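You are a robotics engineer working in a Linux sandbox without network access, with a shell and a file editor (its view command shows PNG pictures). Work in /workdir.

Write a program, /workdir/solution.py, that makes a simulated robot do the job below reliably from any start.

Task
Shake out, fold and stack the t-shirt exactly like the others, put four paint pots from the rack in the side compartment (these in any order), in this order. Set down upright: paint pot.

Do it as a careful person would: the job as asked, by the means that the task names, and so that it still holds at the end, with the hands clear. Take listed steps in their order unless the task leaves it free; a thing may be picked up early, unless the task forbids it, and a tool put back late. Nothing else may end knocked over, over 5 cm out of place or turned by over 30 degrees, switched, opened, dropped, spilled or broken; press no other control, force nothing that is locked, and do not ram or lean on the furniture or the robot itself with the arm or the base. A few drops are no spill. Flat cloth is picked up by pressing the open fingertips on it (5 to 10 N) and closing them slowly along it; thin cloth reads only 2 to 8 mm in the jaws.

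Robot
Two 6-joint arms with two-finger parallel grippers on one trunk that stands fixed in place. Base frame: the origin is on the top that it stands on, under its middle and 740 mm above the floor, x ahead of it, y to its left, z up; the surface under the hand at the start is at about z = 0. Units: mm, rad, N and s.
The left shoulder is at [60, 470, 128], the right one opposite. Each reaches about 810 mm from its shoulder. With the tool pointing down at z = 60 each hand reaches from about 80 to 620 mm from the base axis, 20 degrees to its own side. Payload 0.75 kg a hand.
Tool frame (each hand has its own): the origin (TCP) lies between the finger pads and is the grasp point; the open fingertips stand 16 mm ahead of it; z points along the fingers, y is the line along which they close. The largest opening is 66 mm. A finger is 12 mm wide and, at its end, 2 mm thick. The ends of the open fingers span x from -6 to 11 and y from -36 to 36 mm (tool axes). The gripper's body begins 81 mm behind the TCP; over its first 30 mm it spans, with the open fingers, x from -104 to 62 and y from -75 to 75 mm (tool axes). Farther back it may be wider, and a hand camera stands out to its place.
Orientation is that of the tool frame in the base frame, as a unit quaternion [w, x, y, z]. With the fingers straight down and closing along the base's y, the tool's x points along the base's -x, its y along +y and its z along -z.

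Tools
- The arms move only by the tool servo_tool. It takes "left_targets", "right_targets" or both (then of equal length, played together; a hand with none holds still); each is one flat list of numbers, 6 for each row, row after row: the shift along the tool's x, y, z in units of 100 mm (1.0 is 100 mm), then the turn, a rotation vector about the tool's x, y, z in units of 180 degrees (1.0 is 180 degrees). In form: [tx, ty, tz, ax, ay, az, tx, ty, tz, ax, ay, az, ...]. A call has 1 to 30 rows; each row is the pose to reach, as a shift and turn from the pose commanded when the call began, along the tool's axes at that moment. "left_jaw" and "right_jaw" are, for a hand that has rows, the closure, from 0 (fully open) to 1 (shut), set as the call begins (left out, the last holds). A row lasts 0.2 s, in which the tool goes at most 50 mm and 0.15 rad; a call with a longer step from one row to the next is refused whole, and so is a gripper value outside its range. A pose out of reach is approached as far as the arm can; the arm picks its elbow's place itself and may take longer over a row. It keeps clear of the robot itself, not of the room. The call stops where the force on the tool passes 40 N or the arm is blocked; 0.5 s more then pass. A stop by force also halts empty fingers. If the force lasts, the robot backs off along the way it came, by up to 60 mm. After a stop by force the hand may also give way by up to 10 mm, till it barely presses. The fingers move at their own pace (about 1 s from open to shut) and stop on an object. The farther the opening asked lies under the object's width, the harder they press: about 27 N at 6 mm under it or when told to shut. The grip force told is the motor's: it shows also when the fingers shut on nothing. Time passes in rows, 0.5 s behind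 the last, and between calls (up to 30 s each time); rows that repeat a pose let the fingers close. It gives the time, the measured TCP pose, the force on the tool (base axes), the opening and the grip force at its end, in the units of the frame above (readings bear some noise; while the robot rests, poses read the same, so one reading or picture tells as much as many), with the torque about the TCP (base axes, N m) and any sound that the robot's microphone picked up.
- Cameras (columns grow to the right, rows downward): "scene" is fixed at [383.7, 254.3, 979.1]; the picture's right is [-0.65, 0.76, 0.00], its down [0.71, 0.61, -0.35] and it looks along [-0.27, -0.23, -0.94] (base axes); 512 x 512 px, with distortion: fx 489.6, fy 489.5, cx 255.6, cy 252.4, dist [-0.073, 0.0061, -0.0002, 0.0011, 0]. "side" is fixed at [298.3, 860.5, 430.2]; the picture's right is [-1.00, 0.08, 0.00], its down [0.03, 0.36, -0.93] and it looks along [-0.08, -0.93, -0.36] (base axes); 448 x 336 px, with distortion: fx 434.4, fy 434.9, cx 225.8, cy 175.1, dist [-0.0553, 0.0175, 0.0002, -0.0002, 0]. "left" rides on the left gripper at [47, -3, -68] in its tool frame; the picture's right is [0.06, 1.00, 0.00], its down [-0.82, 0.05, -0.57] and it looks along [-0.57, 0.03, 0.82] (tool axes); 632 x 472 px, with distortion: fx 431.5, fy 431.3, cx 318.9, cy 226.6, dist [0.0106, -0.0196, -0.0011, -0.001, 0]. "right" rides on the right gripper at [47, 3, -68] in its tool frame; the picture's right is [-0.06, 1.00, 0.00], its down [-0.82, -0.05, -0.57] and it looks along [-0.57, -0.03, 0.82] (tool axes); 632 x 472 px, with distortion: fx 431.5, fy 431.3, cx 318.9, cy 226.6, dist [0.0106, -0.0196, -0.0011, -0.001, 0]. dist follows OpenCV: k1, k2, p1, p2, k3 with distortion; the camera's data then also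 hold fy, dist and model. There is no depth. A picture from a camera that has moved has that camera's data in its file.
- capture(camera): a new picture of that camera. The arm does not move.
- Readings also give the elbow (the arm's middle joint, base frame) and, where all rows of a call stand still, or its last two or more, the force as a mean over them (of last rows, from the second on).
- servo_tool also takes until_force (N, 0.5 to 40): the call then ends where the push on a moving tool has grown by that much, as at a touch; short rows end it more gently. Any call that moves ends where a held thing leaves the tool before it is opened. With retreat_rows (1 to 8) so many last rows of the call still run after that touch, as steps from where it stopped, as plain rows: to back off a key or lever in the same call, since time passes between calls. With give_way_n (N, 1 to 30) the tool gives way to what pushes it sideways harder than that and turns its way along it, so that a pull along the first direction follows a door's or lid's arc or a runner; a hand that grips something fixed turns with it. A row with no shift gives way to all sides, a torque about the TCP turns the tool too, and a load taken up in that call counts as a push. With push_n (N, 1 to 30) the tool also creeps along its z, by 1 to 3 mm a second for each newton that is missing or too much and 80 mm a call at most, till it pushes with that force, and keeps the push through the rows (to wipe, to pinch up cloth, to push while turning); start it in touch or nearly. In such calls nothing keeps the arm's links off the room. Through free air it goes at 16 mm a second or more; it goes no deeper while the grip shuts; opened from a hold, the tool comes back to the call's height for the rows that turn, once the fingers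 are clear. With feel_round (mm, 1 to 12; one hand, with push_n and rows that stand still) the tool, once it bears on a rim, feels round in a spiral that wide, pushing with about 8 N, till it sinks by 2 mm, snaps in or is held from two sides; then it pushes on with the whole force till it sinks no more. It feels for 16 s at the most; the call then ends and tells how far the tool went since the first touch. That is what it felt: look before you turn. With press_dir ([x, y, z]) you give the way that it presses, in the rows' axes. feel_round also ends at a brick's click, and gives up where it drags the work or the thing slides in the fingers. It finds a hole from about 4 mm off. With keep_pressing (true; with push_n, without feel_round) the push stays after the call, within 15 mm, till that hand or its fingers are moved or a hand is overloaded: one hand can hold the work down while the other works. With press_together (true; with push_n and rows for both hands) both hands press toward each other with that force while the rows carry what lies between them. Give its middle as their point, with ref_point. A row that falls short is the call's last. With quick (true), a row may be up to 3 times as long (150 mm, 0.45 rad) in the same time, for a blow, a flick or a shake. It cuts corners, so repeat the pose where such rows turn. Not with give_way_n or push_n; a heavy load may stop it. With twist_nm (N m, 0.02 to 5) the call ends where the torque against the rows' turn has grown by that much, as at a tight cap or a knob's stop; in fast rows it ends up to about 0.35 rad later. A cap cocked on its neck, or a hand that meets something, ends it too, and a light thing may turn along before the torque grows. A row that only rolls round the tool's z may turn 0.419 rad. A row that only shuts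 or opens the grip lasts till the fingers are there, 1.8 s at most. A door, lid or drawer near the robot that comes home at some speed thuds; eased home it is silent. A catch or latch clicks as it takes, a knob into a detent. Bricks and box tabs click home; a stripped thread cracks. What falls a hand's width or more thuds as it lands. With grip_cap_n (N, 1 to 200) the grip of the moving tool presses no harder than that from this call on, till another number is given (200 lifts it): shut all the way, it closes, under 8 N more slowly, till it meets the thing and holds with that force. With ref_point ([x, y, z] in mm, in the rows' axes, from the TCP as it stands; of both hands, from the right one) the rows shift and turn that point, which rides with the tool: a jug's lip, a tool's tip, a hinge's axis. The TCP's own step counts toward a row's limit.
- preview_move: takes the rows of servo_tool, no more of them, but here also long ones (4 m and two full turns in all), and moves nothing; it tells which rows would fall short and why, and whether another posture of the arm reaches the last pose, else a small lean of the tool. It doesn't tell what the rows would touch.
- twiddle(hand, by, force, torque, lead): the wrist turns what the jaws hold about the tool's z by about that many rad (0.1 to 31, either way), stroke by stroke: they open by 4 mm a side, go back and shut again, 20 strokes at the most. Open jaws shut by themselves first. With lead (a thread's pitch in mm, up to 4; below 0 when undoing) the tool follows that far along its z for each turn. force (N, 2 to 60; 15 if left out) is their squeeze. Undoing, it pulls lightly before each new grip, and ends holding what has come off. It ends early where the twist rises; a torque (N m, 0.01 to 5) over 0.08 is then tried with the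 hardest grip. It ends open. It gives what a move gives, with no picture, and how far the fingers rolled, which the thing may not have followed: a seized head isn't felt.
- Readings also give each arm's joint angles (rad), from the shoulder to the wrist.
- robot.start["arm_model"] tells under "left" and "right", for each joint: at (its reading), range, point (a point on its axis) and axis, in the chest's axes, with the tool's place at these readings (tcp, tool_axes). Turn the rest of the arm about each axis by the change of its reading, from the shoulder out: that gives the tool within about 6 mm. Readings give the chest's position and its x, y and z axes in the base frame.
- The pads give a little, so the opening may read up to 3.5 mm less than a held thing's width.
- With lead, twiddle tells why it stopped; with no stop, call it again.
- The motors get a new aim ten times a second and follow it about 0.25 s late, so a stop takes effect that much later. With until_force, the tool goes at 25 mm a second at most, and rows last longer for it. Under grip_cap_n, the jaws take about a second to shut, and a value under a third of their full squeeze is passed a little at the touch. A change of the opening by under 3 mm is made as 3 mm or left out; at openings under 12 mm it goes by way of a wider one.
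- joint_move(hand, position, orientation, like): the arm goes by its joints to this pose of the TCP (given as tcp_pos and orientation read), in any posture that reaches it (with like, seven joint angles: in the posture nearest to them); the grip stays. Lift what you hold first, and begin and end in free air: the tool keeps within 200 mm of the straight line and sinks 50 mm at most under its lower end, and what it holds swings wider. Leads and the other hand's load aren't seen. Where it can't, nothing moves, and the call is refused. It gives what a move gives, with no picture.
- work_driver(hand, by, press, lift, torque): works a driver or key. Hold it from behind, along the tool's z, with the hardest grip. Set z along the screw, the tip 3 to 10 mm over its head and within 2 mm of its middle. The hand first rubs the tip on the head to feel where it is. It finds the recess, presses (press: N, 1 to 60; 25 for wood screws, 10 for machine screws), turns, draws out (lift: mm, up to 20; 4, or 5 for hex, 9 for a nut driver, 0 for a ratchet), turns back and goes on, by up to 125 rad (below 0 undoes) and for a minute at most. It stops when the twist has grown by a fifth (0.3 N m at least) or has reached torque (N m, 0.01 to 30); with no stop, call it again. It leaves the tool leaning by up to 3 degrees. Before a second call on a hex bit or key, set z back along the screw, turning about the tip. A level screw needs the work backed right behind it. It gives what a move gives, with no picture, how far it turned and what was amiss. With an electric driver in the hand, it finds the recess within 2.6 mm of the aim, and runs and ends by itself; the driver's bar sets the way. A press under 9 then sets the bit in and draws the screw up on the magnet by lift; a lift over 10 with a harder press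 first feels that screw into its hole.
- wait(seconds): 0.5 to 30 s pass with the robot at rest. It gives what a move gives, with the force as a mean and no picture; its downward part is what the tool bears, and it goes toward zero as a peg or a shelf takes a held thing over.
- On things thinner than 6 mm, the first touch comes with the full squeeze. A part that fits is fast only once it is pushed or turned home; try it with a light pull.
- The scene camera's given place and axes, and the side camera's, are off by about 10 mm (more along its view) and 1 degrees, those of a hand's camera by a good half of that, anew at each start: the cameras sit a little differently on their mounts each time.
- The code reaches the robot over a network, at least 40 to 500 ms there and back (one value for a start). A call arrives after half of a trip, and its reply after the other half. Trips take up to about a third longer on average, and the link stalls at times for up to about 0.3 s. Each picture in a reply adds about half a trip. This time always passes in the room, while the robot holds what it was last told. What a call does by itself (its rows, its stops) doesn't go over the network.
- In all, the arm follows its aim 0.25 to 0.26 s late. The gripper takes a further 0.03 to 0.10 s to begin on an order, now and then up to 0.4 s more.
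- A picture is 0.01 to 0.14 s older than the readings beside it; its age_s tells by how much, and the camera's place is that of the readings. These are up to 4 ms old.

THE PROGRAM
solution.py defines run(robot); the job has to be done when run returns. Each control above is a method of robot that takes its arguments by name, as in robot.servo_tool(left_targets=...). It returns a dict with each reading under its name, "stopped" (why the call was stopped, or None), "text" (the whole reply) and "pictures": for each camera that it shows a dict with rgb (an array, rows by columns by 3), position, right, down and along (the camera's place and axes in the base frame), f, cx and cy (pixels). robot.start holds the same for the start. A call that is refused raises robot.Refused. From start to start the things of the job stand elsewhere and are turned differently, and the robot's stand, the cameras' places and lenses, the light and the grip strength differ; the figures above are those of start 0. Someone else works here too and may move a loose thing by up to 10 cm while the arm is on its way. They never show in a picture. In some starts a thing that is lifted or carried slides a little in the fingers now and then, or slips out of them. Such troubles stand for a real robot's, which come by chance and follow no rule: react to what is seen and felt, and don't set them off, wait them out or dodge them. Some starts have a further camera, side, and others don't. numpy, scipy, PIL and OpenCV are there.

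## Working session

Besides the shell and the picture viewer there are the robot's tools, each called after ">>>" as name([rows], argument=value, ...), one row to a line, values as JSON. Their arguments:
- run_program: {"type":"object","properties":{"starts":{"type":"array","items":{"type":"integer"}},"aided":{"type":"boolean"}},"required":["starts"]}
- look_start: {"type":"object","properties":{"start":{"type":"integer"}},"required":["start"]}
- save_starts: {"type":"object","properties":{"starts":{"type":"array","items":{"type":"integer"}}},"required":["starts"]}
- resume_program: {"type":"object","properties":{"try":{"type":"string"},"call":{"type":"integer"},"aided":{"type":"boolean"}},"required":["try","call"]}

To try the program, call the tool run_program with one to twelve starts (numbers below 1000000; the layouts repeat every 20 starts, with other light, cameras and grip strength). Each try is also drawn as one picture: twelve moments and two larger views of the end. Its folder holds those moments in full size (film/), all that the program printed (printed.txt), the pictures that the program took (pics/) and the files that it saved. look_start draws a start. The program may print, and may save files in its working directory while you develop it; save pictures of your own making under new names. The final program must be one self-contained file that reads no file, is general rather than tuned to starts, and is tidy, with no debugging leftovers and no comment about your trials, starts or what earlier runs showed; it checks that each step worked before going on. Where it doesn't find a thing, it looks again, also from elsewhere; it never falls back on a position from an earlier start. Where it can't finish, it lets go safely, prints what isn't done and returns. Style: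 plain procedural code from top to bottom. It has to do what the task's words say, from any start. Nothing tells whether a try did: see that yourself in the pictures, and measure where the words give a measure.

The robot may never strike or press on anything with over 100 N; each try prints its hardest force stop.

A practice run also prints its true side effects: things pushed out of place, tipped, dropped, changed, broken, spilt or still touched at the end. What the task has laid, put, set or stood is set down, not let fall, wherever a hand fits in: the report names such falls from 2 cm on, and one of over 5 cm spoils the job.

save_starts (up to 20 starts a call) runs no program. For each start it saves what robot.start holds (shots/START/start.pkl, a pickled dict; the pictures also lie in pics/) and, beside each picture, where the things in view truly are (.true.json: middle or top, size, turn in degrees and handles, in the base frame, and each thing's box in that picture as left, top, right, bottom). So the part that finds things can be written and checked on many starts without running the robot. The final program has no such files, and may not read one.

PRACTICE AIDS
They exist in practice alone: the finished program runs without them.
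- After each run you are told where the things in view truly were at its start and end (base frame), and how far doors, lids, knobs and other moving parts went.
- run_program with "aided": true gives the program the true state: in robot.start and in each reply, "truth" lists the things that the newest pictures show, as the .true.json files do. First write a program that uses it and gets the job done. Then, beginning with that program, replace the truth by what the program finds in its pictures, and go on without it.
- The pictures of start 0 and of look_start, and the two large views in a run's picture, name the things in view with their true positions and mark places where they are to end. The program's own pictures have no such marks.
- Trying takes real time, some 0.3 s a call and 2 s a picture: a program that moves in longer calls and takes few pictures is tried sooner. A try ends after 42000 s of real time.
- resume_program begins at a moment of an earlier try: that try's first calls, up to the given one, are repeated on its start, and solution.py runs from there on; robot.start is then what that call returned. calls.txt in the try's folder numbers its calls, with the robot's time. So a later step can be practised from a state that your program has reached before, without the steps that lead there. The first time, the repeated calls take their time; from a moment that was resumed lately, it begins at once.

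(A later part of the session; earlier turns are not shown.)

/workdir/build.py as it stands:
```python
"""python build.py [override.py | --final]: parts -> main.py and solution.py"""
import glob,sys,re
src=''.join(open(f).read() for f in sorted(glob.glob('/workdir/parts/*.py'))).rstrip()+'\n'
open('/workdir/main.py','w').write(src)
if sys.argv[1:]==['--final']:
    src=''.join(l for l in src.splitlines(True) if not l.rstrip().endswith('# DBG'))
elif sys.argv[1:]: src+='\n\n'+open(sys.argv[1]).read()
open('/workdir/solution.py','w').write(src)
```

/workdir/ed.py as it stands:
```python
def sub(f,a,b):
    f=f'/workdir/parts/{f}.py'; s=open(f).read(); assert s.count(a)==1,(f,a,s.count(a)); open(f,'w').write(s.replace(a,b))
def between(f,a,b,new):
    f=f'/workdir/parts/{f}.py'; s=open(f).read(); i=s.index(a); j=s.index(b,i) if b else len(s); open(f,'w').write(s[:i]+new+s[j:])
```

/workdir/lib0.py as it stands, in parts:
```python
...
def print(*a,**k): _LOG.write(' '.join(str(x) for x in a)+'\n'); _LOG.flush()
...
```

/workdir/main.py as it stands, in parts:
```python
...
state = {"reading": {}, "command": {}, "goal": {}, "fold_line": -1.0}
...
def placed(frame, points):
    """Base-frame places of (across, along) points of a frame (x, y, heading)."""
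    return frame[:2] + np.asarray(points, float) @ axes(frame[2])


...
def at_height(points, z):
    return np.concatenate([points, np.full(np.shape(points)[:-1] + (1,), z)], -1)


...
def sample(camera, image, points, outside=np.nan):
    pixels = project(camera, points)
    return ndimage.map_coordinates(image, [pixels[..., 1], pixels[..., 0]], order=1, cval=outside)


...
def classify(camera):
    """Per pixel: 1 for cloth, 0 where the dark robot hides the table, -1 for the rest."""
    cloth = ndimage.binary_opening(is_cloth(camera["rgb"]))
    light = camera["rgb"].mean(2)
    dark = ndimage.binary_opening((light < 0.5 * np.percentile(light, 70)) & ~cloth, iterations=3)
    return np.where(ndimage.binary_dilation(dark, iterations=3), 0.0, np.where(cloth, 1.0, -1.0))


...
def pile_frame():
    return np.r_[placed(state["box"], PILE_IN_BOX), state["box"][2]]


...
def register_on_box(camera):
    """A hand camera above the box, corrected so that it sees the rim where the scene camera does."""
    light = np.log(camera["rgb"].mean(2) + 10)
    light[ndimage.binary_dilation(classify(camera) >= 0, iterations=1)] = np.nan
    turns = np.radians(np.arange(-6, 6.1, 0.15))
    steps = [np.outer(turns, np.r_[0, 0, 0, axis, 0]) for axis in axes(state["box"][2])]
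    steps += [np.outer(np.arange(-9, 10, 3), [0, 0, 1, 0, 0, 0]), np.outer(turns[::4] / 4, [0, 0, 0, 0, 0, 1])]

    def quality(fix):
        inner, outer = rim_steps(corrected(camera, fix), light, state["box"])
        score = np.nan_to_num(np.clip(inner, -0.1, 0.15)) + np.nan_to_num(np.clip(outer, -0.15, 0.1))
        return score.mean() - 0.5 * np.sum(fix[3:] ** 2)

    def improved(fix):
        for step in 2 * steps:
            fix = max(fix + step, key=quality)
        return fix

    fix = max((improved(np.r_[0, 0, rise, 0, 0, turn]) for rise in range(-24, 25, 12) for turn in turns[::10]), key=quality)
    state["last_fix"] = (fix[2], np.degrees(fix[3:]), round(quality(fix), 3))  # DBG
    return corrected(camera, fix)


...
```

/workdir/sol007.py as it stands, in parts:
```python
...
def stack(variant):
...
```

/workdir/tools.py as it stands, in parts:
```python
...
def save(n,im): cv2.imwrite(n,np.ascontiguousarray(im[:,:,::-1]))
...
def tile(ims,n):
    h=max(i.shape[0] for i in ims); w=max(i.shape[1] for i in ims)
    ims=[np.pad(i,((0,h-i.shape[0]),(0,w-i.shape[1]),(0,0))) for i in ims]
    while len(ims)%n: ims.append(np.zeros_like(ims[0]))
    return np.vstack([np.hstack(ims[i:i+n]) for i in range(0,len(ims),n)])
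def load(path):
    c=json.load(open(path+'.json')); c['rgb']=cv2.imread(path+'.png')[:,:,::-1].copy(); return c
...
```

View /workdir/v/a.png

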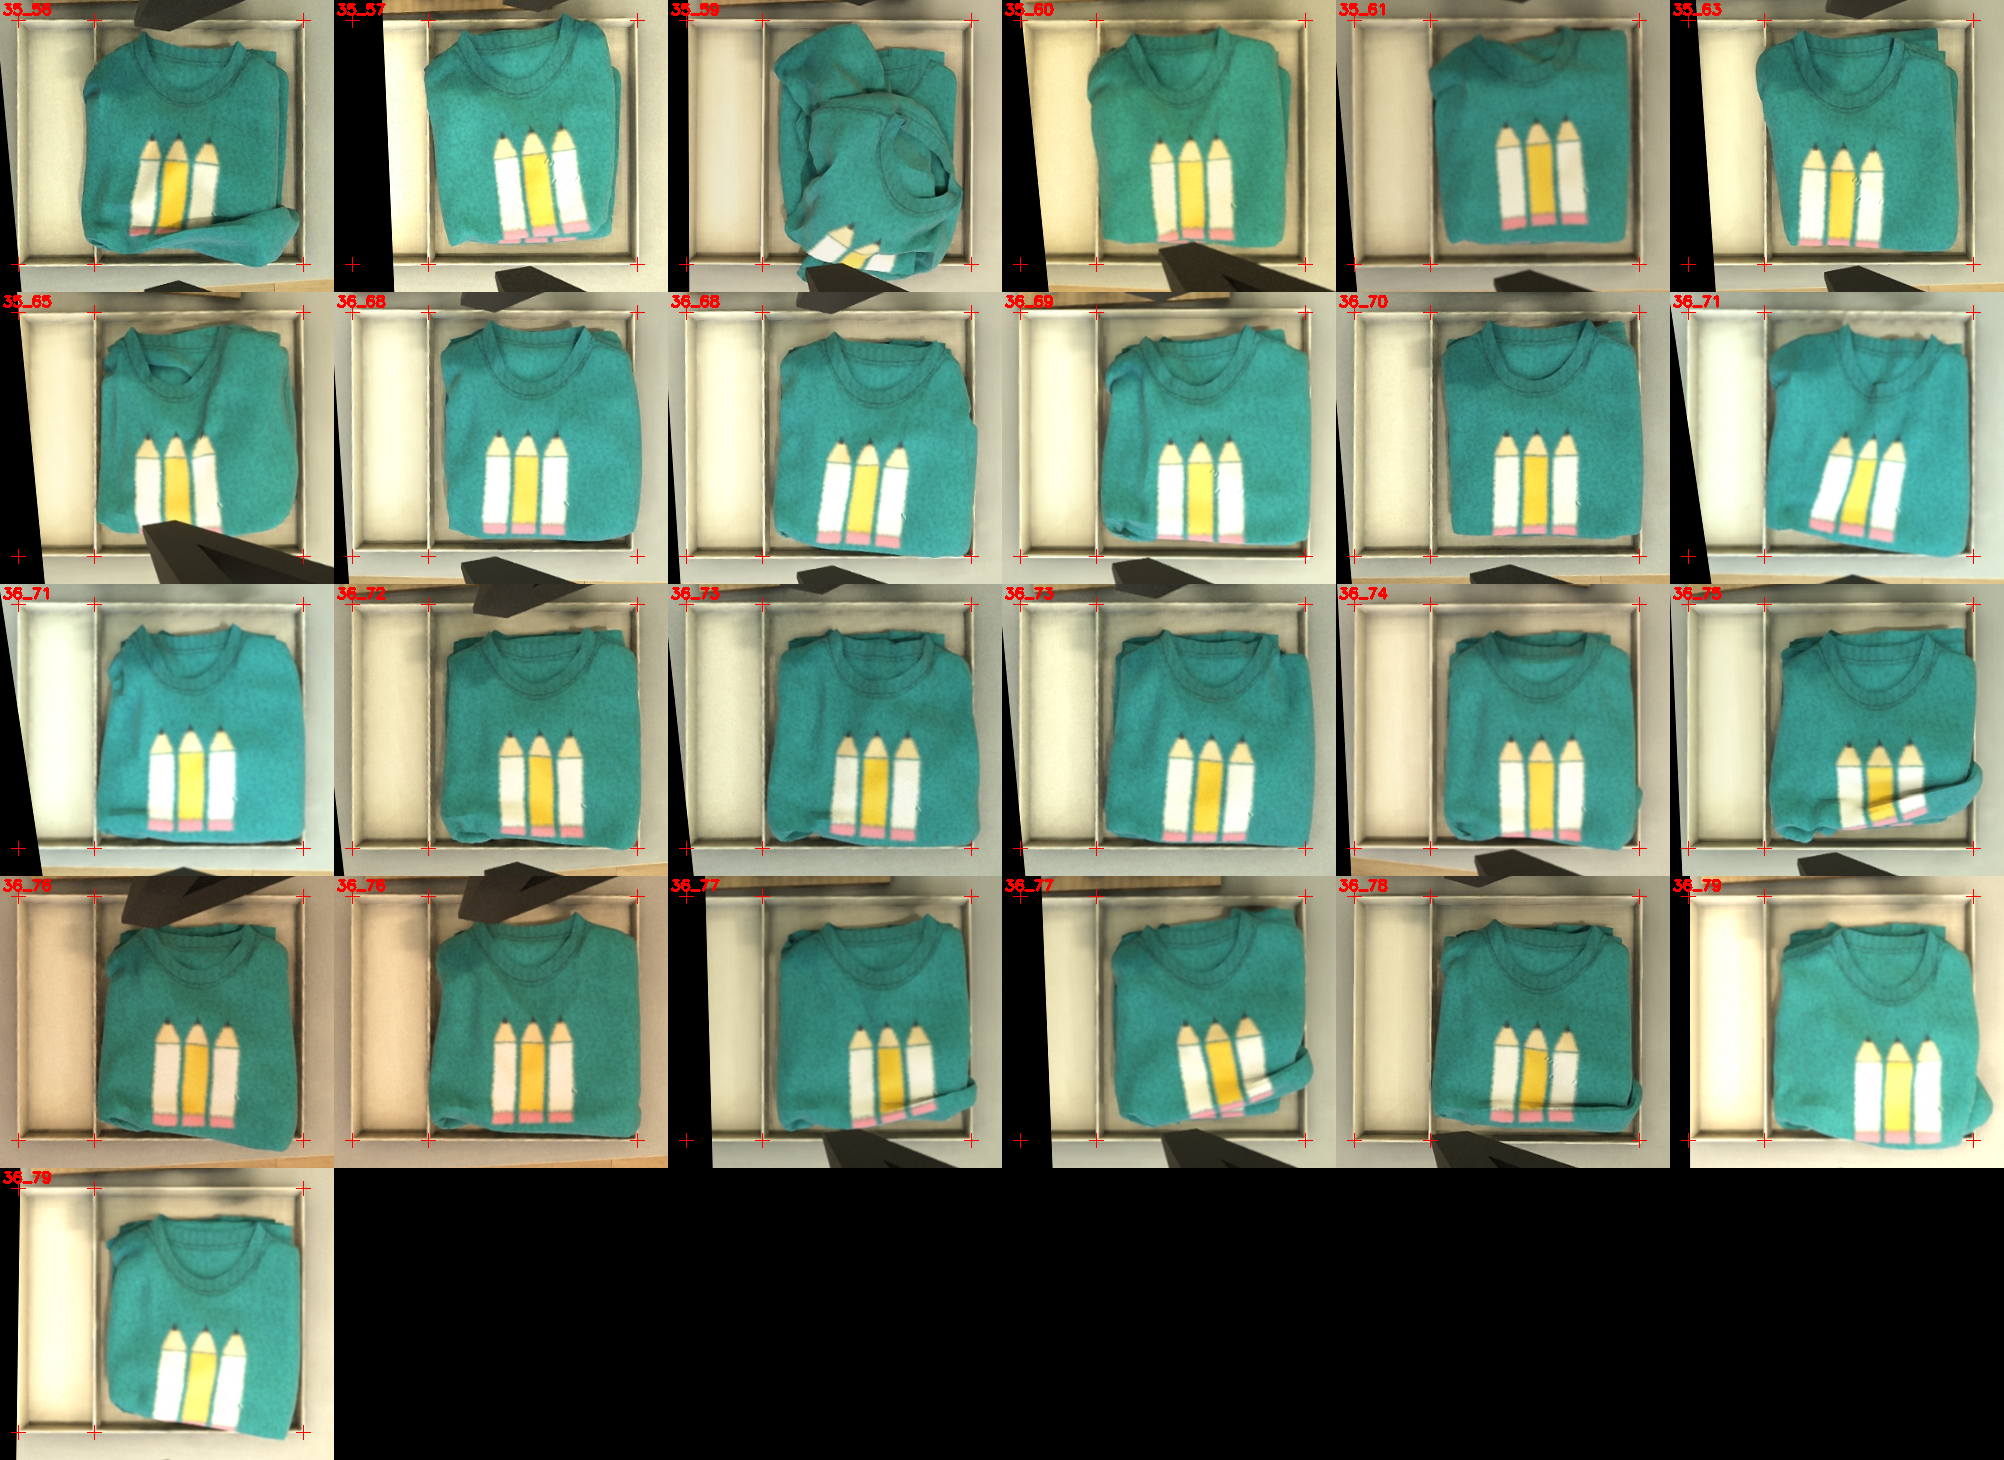

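```bash
cd /workdir; python - <<'E'
from ed import *
sub('d_box','for rise in range(-24, 25, 12) for turn in turns[::10])','for rise in range(-30, 31, 6) for turn in turns[1::13])')
E
python build.py; cat > t32.py <<'E'
import pickle,main as M
S=pickle.load(open('/tmp/stacks.pkl','rb'))
for s in S:
    M.state['box']=s['box']; s['reg']=M.register_on_box(s['cam']); print(s['name'],M.state['last_fix'],end='; ')
pickle.dump(S,open('/tmp/stacks.pkl','wb'))
E
python t32.py; cat > t33.py <<'E'
import sys,pickle,numpy as np,cv2,main as M
from scipy import ndimage
from tools import tile,save
S=pickle.load(open('/tmp/stacks.pkl','rb')); ims=[]
Q=np.stack(np.meshgrid(np.arange(-160,160,2.),np.arange(-160,160,2.)),-1)
for s in S:
    M.state['box']=s['box']; cam=s['reg']; P=M.at_height(M.placed(M.pile_frame(),Q),68.)
    lab=M.sample(cam,M.classify(cam),P,outside=0.); light=M.sample(cam,np.log(cam['rgb'][...,1]+10.),P,outside=0.)
    inner=ndimage.binary_erosion(lab>0.5,iterations=3)&(Q[...,1]>-20)
    val=np.where(inner,ndimage.grey_closing(light,size=(7,1))-light,0)
    g=ndimage.uniform_filter(ndimage.maximum_filter(val,(3,1)),(1,13))
    far=g*(Q[...,0]>0)
    print(s['name'],round(g.max(),3),round(far.max(),3),int((far>0.1).sum()*4),s['t']['top_z'])
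    im=np.dstack([M.sample(cam,cam['rgb'][...,k].astype(float),P,outside=0) for k in range(3)]); im[...,0]=np.maximum(im[...,0],np.clip(g*1500,0,255))
    im=cv2.resize(im.astype(np.uint8),None,fx=1.75,fy=1.75); cv2.putText(im,s['name'],(2,14),0,.5,(255,0,0),2); ims.append(im)
save('v/a.png',tile(ims,7))
E
python t33.py
```

```text
35_56 (3.0, array([ 0.4,  0. , -1.6]), 0.11); 35_57 (-9.0, array([-4.2,  0.1,  1.5]), 0.061); 35_59 (0.0, array([ 0.2, -1.3,  3.2]), 0.123); 35_60 (-3.0, array([-1.5,  1.5, -1.2]), 0.107); 35_61 (-3.0, array([ 1.2, -0.6, -0.9]), 0.159); 35_63 (-3.0, array([-2.1, -0.3, -0.1]), 0.102); 35_65 (9.0, array([-2. ,  0.9, -1. ]), 0.108); 36_68 (9.0, array([ 0.6, -2. , -0.3]), 0.159); 36_68 (6.0, array([ 0.7, -2.1, -0.3]), 0.157); 36_69 (24.0, array([0.9, 2.8, 2.3]), 0.1); 36_70 (-12.0, array([-0.9,  0.6, -1.8]), 0.157); 36_71 (-15.0, array([-1.5, -0.6, -5.2]), 0.125); 36_71 (-15.0, array([-1.5, -0.6, -5.4]), 0.135); 36_72 (9.0, array([-1.1,  2. , -2.7]), 0.155); 36_73 (-12.0, array([-1.2,  0.4, -2.8]), 0.143); 36_73 (-12.0, array([-1.2,  0.3, -2.2]), 0.17); 36_74 (-3.0, array([0.8, 0.5, 1.8]), 0.182); 36_75 (3.0, array([ 0.9, -0.1,  1.8]), 0.152); 36_76 (3.0, array([ 0.1,  0.8, -2.7]), 0.133); 36_76 (3.0, array([ 0.1,  0.6, -2.7]), 0.114); 36_77 (-9.0, array([-3.6, -0.7,  1.8]), 0.089); 36_77 (-9.0, array([-3.7, -0.7,  1.4]), 0.083); 36_78 (24.0, array([ 2.5, -2.4,  2. ]), 0.131); 36_79 (-12.0, array([-0.1, -1.5,  3.2]), 0.095); 36_79 (-12.0, array([ 0. , -1.5,  3.9]), 0.148); 35_56 0.905 0.905 964 103.0
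35_57 0.061 0.049 0 81.0
35_59 0.841 0.841 2128 118.0
35_60 0.052 0.047 0 82.0
35_61 0.049 0.047 0 80.0
35_63 0.062 0.062 0 78.0
35_65 0.051 0.051 0 92.0
36_68 0.051 0.051 0 76.0
36_68 0.067 0.067 0 78.0
36_69 0.321 0.055 0 79.0
36_70 0.064 0.059 0 83.0
36_71 0.059 0.043 0 83.0
36_71 0.26 0.04 0 81.0
36_72 0.35 0.061 0 80.0
36_73 0.159 0.063 0 83.0
36_73 0.064 0.064 0 82.0
36_74 0.228 0.059 0 81.0
36_75 0.847 0.847 896 88.0
36_76 0.157 0.059 0 81.0
36_76 0.253 0.064 0 77.0
36_77 0.35 0.35 436 81.0
36_77 0.34 0.34 680 88.0
36_78 0.861 0.861 880 84.0
36_79 0.074 0.055 0 81.0
36_79 0.053 0.046 0 80.0
```

View /workdir/v/a.png

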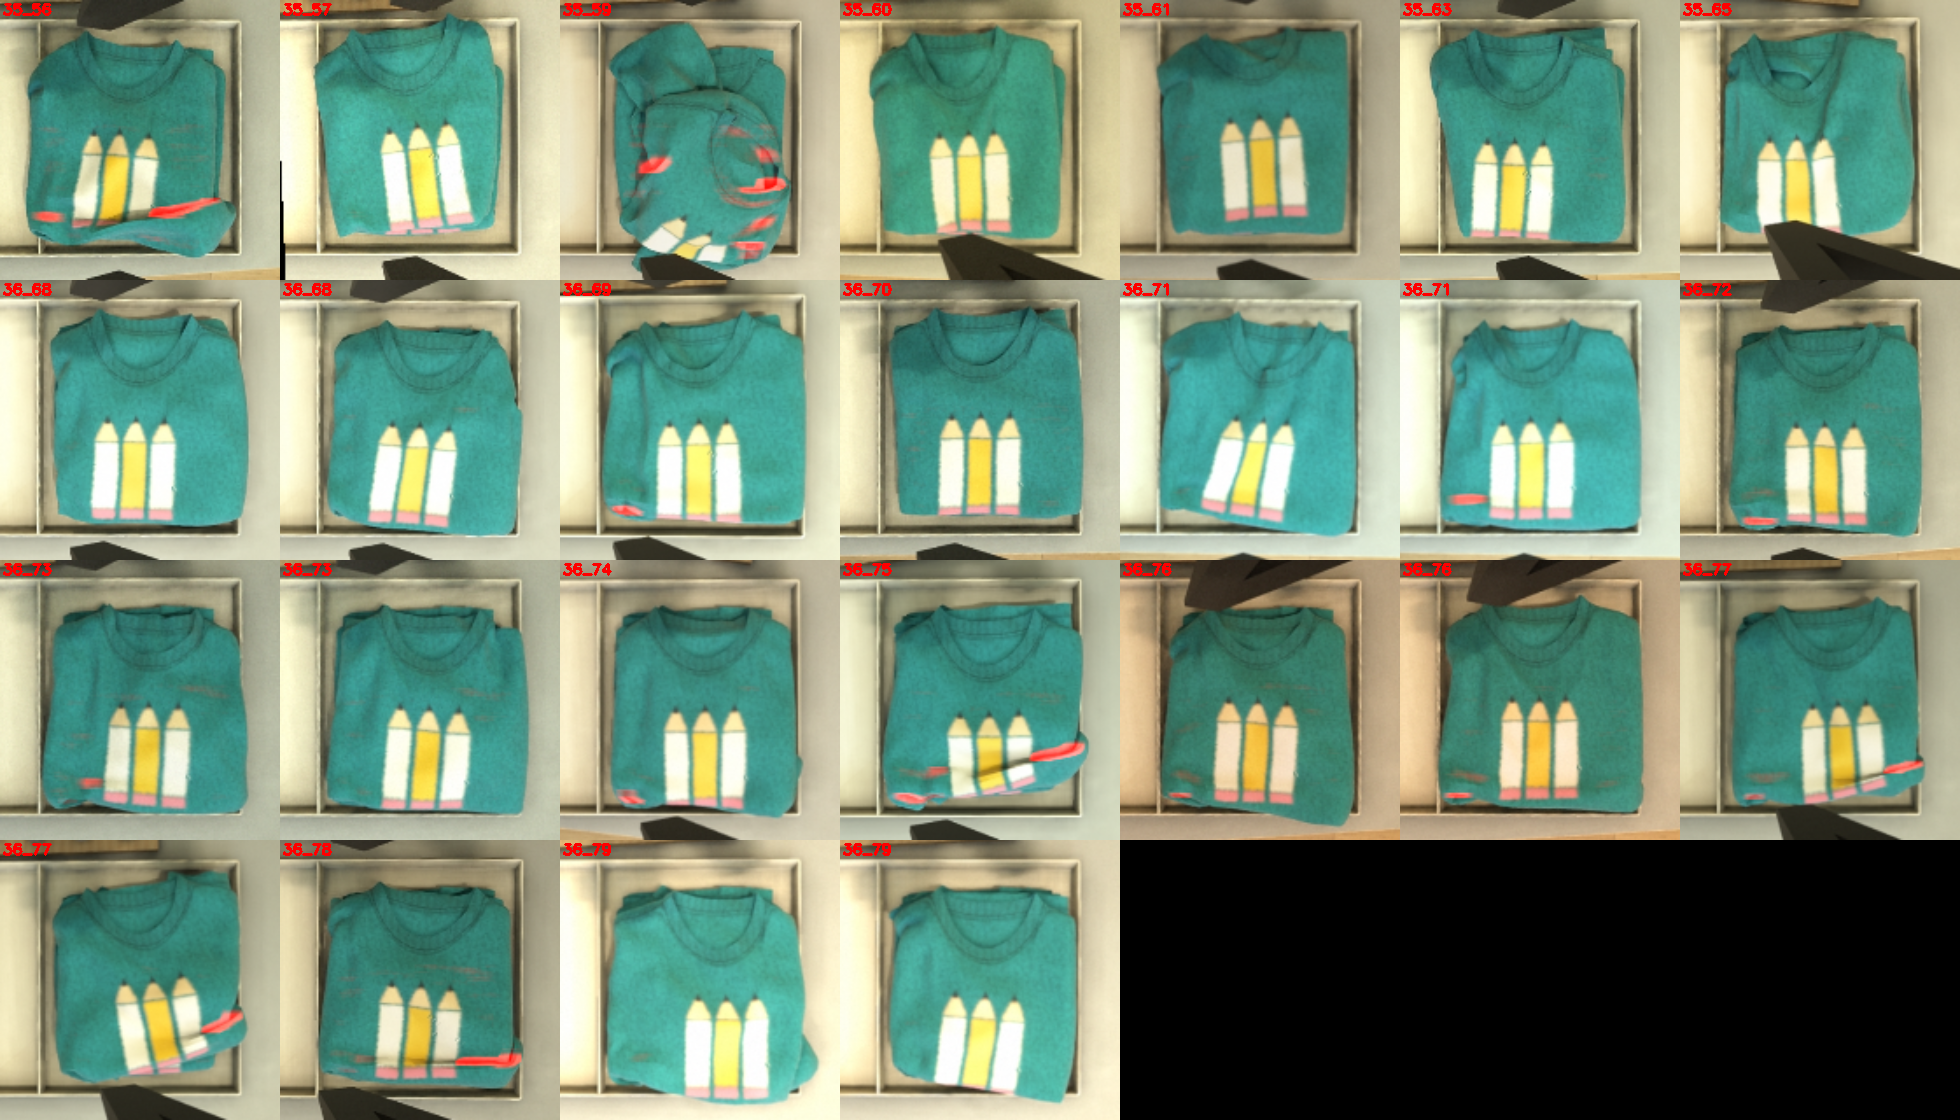

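```bash
cd /workdir; wc -l parts/*.py; cat parts/h_fold.py
```

```text
   65 parts/a_head.py
   93 parts/b_cam.py
  206 parts/c_shirt.py
  172 parts/d_box.py
  175 parts/e_motion.py
  187 parts/f_cloth.py
  167 parts/g_spread.py
  132 parts/h_fold.py
  112 parts/i_pots.py
   55 parts/z_run.py
 1364 total
# ---------------------------------------------------------------- folding and stacking

UPPER_HALF = 231  # from the neck to a good fold
# Where the left and the right hand pass while stacking: in from the pile's near edge, and above the pile.
STACK_PATH = [((-90, 400), (-90, 400)), ((17, 327), (77, 355)), ((201, 164), (268, 208)),
              ((155, 75), (185, 90)), ((28, 28), (26, 30))]
PATS = [(-80, -75), (-80, 90), (-80, 0)]


def fold_in_half(mask, printed, frame):
    """Lifts the shirt by the middle of both sides and draws it down again with its lower half underneath."""
    # A print that is partly covered or rumpled lies lower than it would on a flat shirt.
    line = state["fold_line"] + np.interp(area(printed), [8000, 10000], [-10, 0])
    places = np.arange(20, 110, 15)
    sides = np.array([line, 1]) @ np.polyfit(places, extent(mask, frame, 0, places), 1)
    right, left = placed(frame, np.c_[sides + [16, -16], [line, line]])
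    log('  F hold', frame, right, left, round(radius('right', right)), [round(line, 1)])  # DBG
    pinch({"right": aimed("right", right, frame[2] + 90), "left": aimed("left", left, frame[2] + 90)})
    angle, span, _ = hold_line()
    carry((*right, 150, angle, span - 8), (450, 115, 330, 84, span + 4), step=36)
    span += 4
    shake(*HANDS, depth=45)
    carry((612, 58, 270, 86, span), (612, 58, 185, 86, span), step=36)
    carry((555, 115, 175, 86, span), (400, 128, 90, 85, span), (205, 138, 32, 84, span), step=36)
    let_go(*HANDS, width=34)


def measure_half():
    """The halved shirt's silhouette, the frame at the middle of its fold and the neck's distance from it."""
    mask, _, printed = survey()
    if area(printed) < 7000:
        raise Setback("the shirt was not folded in half")
    frame = squared(mask, np.r_[GRID[mask].mean(0), 174])
    return mask, frame, PRINT_TO_NECK - np.percentile(local(frame, GRID[printed])[:, 1], 0.5)


def folded_evenly(mask, frame, neck):
    """Whether the halved shirt has its full width, with the hem just showing beside the near shoulder."""
    width = np.diff(extent(mask, frame, 0, [-20])[0])[0]
    length = -extent(mask, frame, 1, np.arange(-135, 136, 27))[:, 0]
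    log('HALF', frame, round(neck), round(width), np.int32(length[::2]))  # DBG
    return abs(width - 350) < 30 and 220 < neck < 240 and -20 < length[0] - neck < 22 and length.max() < 258


def reopen(mask, frame, neck):
    """Lifts the halved shirt by its shoulders and lays it open again."""
    pinches = by_shoulders(mask, np.r_[placed(frame, [0, -neck]), frame[2]], -1)
    if pinches:
        pinch(pinches)
        lay_by_shoulders()


def take_half(mask, frame, neck):
    """Pinches the halved shirt at both ends of its near fold line; lets go again unless every layer is caught."""
    top, bottom = extent(mask, frame, 1, [-101])[0, 0], extent(mask, frame, 1, [-86])[0, 1]
    # The hem ends beyond the shoulder or short of it; the left hand has to gather both.
    gather = np.clip(max(7 - top - neck, 2 * (neck - UPPER_HALF)) + 24, 30, 50)
    width = min(66, gather + 20)
    left, right = placed(frame, [[-101, top + width / 2 - 5], [-86, bottom - 21]])
    try:
        pinch({"right": (*right, azimuth("right", right) - 162), "left": (*left, frame[2] - 270)},
              sweep=(width, (gather + 5 - width / 2) * toward(frame[2])))
        log('  P hold', round(top), round(gather), opening('left'), opening('right'), right, left, round(hold_line()[1]), round(np.linalg.norm(tcp('left') - tcp('right'))))  # DBG
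        if opening("left") < 3.4 or opening("right") < 1.9:
            raise Setback("the fingers missed a layer")
    except Setback as setback:
        log('SETBACK', setback)  # DBG
        recover()
        return False
    return True


def over_pile(span, left, right):
    """The station at which each hand is at its place of STACK_PATH."""
    pile, (aside, rise) = pile_frame(), np.subtract(right, left)
    length = np.sqrt(span ** 2 - aside ** 2 - rise ** 2)
    return (*placed(pile, [right[0] - PILE_HALF[0], length / 2 + 11]), PILE_TOP + right[1],
            pile[2] + 180 - heading([length, aside]), span, np.degrees(np.arcsin(rise / span)))


def lay_on_pile():
    """Lifts the halved shirt by its fold line and lays it on the pile to and fro, which turns both sides under."""
    angle, span, _ = hold_line()
    span += 8
    carry((*state["goal"]["right"][:2], 150, angle, span - 12), (260, 150, 400, angle + 20, span),
          (330, 40, 450, 80, span), step=36)
    shake(*HANDS, depth=50)
    stations = [over_pile(span, *places) for places in STACK_PATH]
    for part in (stations[:1], stations[1:2], stations[2:3], stations[3:]):
        carry(*part, step=30)
    let_go(*HANDS, width=30)
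    park()


def pat_down(pats):
    """Flattens the ridge that the fingers have left along the stacked shirt's near edge."""
    pile = pile_frame()
    for spot in placed(pile, pats):
        place = np.r_[spot, PILE_TOP + 26]
        go({"right": [(*spot, 170, pile[2] + 90), place + [0, 0, 70], place + [0, 0, 40]]}, {"right": 25})
        press({"right": place})
        log('   pat', round(tcp('right')[2]))  # DBG
        go({"right": [place + [0, 0, 90]]})


def untidiness():
    """Looks down on the stacked shirt: its worst fault, as a share of what is allowed."""
    park()
    track_box(look("scene"))
    pile = pile_frame()
    go({"right": [(*placed(pile, [-5, 6]), 415, pile[2] - 90, -33)]})
    log('STACKED patted')  # DBG
    return worst_fault(register_on_box(look("right")), pile)


def fold_and_stack():
    """One attempt at the shirt, from wherever it lies; whether it has come onto the pile."""
    fold_in_half(*spread_shirt())
    half = measure_half()
    even = folded_evenly(*half)
    if even and take_half(*half):
        lay_on_pile()
        log('STACKED'); look('scene')  # DBG
        pat_down(PATS)
        park(); log('STACKED near'); look('scene'); pat_down([(80, -50), (80, 60)])  # DBG
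        return True
    if not even:
        state["fold_line"] += np.clip((UPPER_HALF - half[2]) / 2, -8, 8)
    reopen(*measure_half())
    return False
```

```bash
cd /workdir; cat parts/d_box.py; cat t33.py
```

```text
# ---------------------------------------------------------------- seeing the pile, the box and the pots

PILE_HALF, PILE_IN_BOX, PILE_TOP = np.array([107.5, 122.0]), np.array([47.0, 4.0]), 45.0
BOX_HALF, BOX_RIM, DIVIDER = np.array([171.0, 146.0]), 30.0, -79.5
POT_RADIUS, POT_HEIGHT = 16.5, 48.0
CORNERS = np.array([[1, 1], [1, -1], [-1, -1], [-1, 1]])


def find_pile(scene):
    """The pile's frame: its middle, heading from the collar toward the fold. None if it is hidden."""
    cloth = sample(scene, is_cloth(scene["rgb"]) * 1.0, at_height(GRID, 30.0), outside=0.0) > 0.5
    cloth &= GRID[..., 1] < 30
    cloth = largest(ndimage.binary_opening(ndimage.binary_closing(cloth, iterations=2), iterations=2))
    if area(cloth) < 25000:
        return None
    middle, size, angle = cv2.minAreaRect(GRID[cloth].astype(np.float32))
    if not all(195 < side < 290 for side in size):
        return None
    sides = traced(PILE_HALF * CORNERS)
    sides = sides[np.min(np.abs(sides) - PILE_HALF, axis=1) < -25]
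    return refine(cloth, np.ones_like(cloth), sides, np.r_[middle, wrap(angle, 90)])


def rim_lines():
    """Points along the box's rim and divider in its own frame, and the direction toward the pile at each."""
    steps = np.linspace(-0.9, 0.9, 25)
    lines = [np.c_[across + 0 * steps, BOX_HALF[1] * steps] for across in (-BOX_HALF[0], DIVIDER, BOX_HALF[0])]
    lines += [np.c_[BOX_HALF[0] * steps, along + 0 * steps] for along in (-BOX_HALF[1], BOX_HALF[1])]
    return np.vstack(lines), np.repeat([[1, 0], [1, 0], [-1, 0], [0, 1], [0, -1]], len(steps), axis=0)


def rim_steps(camera, light, frame):
    """By how much the box's rim in this frame is brighter than what lies inside it and outside it."""
    points, inward = RIM_LINES
    inner, on, outer = sample(camera, light, at_height(placed(frame, [points + k * inward for k in (4, 0, -4)]), BOX_RIM))
    return on - inner, on - outer


RIM_LINES = rim_lines()


def rim_score(camera):
    """A function that tells how well a frame of the box lies on its bright rim and divider."""
    light = np.log(camera["rgb"].mean(2) + 10)
    return lambda frame: np.nan_to_num(np.clip(np.minimum(*rim_steps(camera, light, frame)), -0.05, 0.15)).mean()


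def find_box(scene, pile):
    """The frame of the box round the pile; its side compartment lies at negative across."""
    def near_pile(x, y, angle):
        return np.r_[placed(np.r_[pile[:2] + [x, y], angle], -PILE_IN_BOX), angle]

    score, shifts = rim_score(scene), np.arange(-10, 11, 2)
    return max((near_pile(x, y, pile[2] + turn) for x in shifts for y in shifts for turn in np.arange(-8, 8.1, 0.75)),
               key=score)


def pile_frame():
    return np.r_[placed(state["box"], PILE_IN_BOX), state["box"][2]]


def track_box(scene):
    """Updates the box's frame and the y of its wall beside the free table, if this picture shows them."""
    pile = find_pile(scene)
    frames = [] if pile is None else [find_box(scene, pile)]
    if "box" in state:
        frames.append(find_box(scene, pile_frame()))
    if frames:
        state["box"] = max(frames, key=rim_score(scene))
        state["wall"] = max(placed(state["box"], [-BOX_HALF[0], 100])[1], 20)
        log('BOX', state["box"], 'pile', pile, 'wall', state['wall'], round(rim_score(scene)(state["box"]), 3))  # DBG


def register_on_box(camera):
    """A hand camera above the box, corrected so that it sees the rim where the scene camera does."""
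    light = np.log(camera["rgb"].mean(2) + 10)
    light[ndimage.binary_dilation(classify(camera) >= 0, iterations=1)] = np.nan
    turns = np.radians(np.arange(-6, 6.1, 0.15))
    steps = [np.outer(turns, np.r_[0, 0, 0, axis, 0]) for axis in axes(state["box"][2])]
    steps += [np.outer(np.arange(-9, 10, 3), [0, 0, 1, 0, 0, 0]), np.outer(turns[::4] / 4, [0, 0, 0, 0, 0, 1])]

    def quality(fix):
        inner, outer = rim_steps(corrected(camera, fix), light, state["box"])
        score = np.nan_to_num(np.clip(inner, -0.1, 0.15)) + np.nan_to_num(np.clip(outer, -0.15, 0.1))
        return score.mean() - 0.5 * np.sum(fix[3:] ** 2)

    def improved(fix):
        for step in 2 * steps:
            fix = max(fix + step, key=quality)
        return fix

    fix = max((improved(np.r_[0, 0, rise, 0, 0, turn]) for rise in range(-30, 31, 6) for turn in turns[1::13]), key=quality)
    state["last_fix"] = (fix[2], np.degrees(fix[3:]), round(quality(fix), 3))  # DBG
    return corrected(camera, fix)


def worst_fault(camera, pile):
    """From a picture taken above the pile: the top shirt's worst fault, as a share of what is allowed."""
    points, labels = local(pile, GRID), classify(camera)
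    edge, top = (sample(camera, labels, at_height(GRID, PILE_TOP + rise), outside=0.0) for rise in (10, 28))
    outline = points[largest(ndimage.binary_opening(edge > 0.5, iterations=2))]
    inside = np.all(np.abs(points) < PILE_HALF - [20, 22], axis=-1)
    printed = points[largest(ndimage.binary_closing(ndimage.binary_opening((top < -0.5) & inside), iterations=4))]
    if min(len(outline), len(printed)) < 500:
        return np.inf
    tips = np.percentile(printed[:, 1], 0.5)
    pencils = printed[(printed[:, 1] > tips + 30) & (printed[:, 1] < tips + 85)]
    lean = np.polyfit(pencils[:, 1], pencils[:, 0], 1)[0]  # DBG
    faults = [(np.abs(outline).max(0) - PILE_HALF).max() / 18,
              abs(tips - PRINT_TO_NECK + PILE_HALF[1]) / 22,
              abs(pencils[:, 0].mean()) / 32,
              abs(len(pencils) * CELL ** 2 / 55 - PRINT_WIDTH) / 12]
    log('CHECK', np.round(faults, 2).tolist(), 'out', np.int32(-outline.min(0) - PILE_HALF), np.int32(outline.max(0) - PILE_HALF), 'tips', round(tips), 'mid', round(pencils[:, 0].mean()), 'width', round(len(pencils) * 4 / 55), 'lean', round(lean, 2), state['last_fix'])  # DBG
    return max(faults)


def find_pot(camera, colour, pile):
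    """Where the pot with this lid stands, or None."""
    lid = sample(camera, colour_mask(camera, colour) * 1.0, at_height(GRID, POT_HEIGHT + 2), outside=0.0)
    distance = CELL * np.linalg.norm(np.indices((31, 31)) - 15, axis=0)
    disc, ring = distance < 14, (distance > 24) & (distance < 30)
    score = cv2.filter2D(lid, -1, disc / disc.sum() - 2 * ring / ring.sum())
    score[np.all(np.abs(local(pile, GRID)) < PILE_HALF, axis=-1) | (GRID[..., 0] > TABLE_EDGE)] = 0
    state['pot_score'] = score.max()  # DBG
    if score.max() < 0.85:
        return None
    best = GRID[np.unravel_index(np.argmax(score), score.shape)]
    return GRID[(lid > 0.5) & (np.linalg.norm(GRID - best, axis=-1) < 24)].mean(0)


def calibrate_hand(camera, tcp, turn):
    """A hand camera shifted so that it sees the ends of its wide open fingers where they are."""
    light = camera["rgb"].max(2)
    dark = ndimage.binary_opening(light < 0.33 * np.percentile(light, 80), iterations=2)
    ends, pixels = [], []
    for side in (-1, 1):
        corners = tcp + np.array([[5, 34 * side, 16], [-4.5, 33 * side, 16]]) @ turn.T
        window = np.linalg.norm(np.indices(dark.shape)[::-1].T - project(camera, corners).mean(0), axis=-1).T < 110
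        finger = np.argwhere(largest(dark & window))[:, ::-1]
        if len(finger) < 500:
            return None
        for corner, outward in zip(corners, ([-0.7 * side, -0.7], [-side, 0.05])):
            extent = finger @ outward
            ends.append(corner)
            pixels.append(finger[extent > extent.max() - 0.8].mean(0))

    def misfit(shift):
        return (project(corrected(camera, np.r_[shift, 0, 0, 0]), np.array(ends)) - pixels).ravel()

    shift = least_squares(misfit, np.zeros(3)).x
    state["hand_fix"] = (np.round(turn.T @ shift, 1), np.round(misfit(shift)))  # DBG
    return turn.T @ shift if np.abs(misfit(shift)).max() < 12 and np.linalg.norm(shift) < 25 else None


def measure_lid(camera, colour, expected):
    """The middle of a lid's top, from its outline in a close picture. None if it is not near the expected place."""
    parts, _ = ndimage.label(ndimage.binary_opening(colour_mask(camera, colour), iterations=3))
    blobs = [np.argwhere(parts == k)[:, ::-1] for k in 1 + np.flatnonzero(np.bincount(parts.ravel())[1:] > 2500)]
    if not blobs:
        return None
    blob = min(blobs, key=lambda blob: np.linalg.norm(blob.mean(0) - project(camera, expected)))
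    outward = np.array([toward(angle) for angle in range(0, 181, 15)])
    circle = at_height(POT_RADIUS * np.array([toward(angle) for angle in range(0, 360, 5)]), 0.0)

    def misfit(middle):
        return (project(camera, middle + circle) @ outward.T).max(0) - (blob @ outward.T).max(0) - 0.5

    middle = least_squares(misfit, expected).x
    state["lid_fit"] = (np.round(middle - expected, 1), np.round(np.abs(misfit(middle)).max(), 1))  # DBG
    return middle if np.abs(misfit(middle)).max() < 6 and np.linalg.norm(middle - expected) < 35 else None


import sys,pickle,numpy as np,cv2,main as M
from scipy import ndimage
from tools import tile,save
S=pickle.load(open('/tmp/stacks.pkl','rb')); ims=[]
Q=np.stack(np.meshgrid(np.arange(-160,160,2.),np.arange(-160,160,2.)),-1)
for s in S:
    M.state['box']=s['box']; cam=s['reg']; P=M.at_height(M.placed(M.pile_frame(),Q),68.)
    lab=M.sample(cam,M.classify(cam),P,outside=0.); light=M.sample(cam,np.log(cam['rgb'][...,1]+10.),P,outside=0.)
    inner=ndimage.binary_erosion(lab>0.5,iterations=3)&(Q[...,1]>-20)
    val=np.where(inner,ndimage.grey_closing(light,size=(7,1))-light,0)
    g=ndimage.uniform_filter(ndimage.maximum_filter(val,(3,1)),(1,13))
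    far=g*(Q[...,0]>0)
    print(s['name'],round(g.max(),3),round(far.max(),3),int((far>0.1).sum()*4),s['t']['top_z'])
    im=np.dstack([M.sample(cam,cam['rgb'][...,k].astype(float),P,outside=0) for k in range(3)]); im[...,0]=np.maximum(im[...,0],np.clip(g*1500,0,255))
    im=cv2.resize(im.astype(np.uint8),None,fx=1.75,fy=1.75); cv2.putText(im,s['name'],(2,14),0,.5,(255,0,0),2); ims.append(im)
save('v/a.png',tile(ims,7))
```

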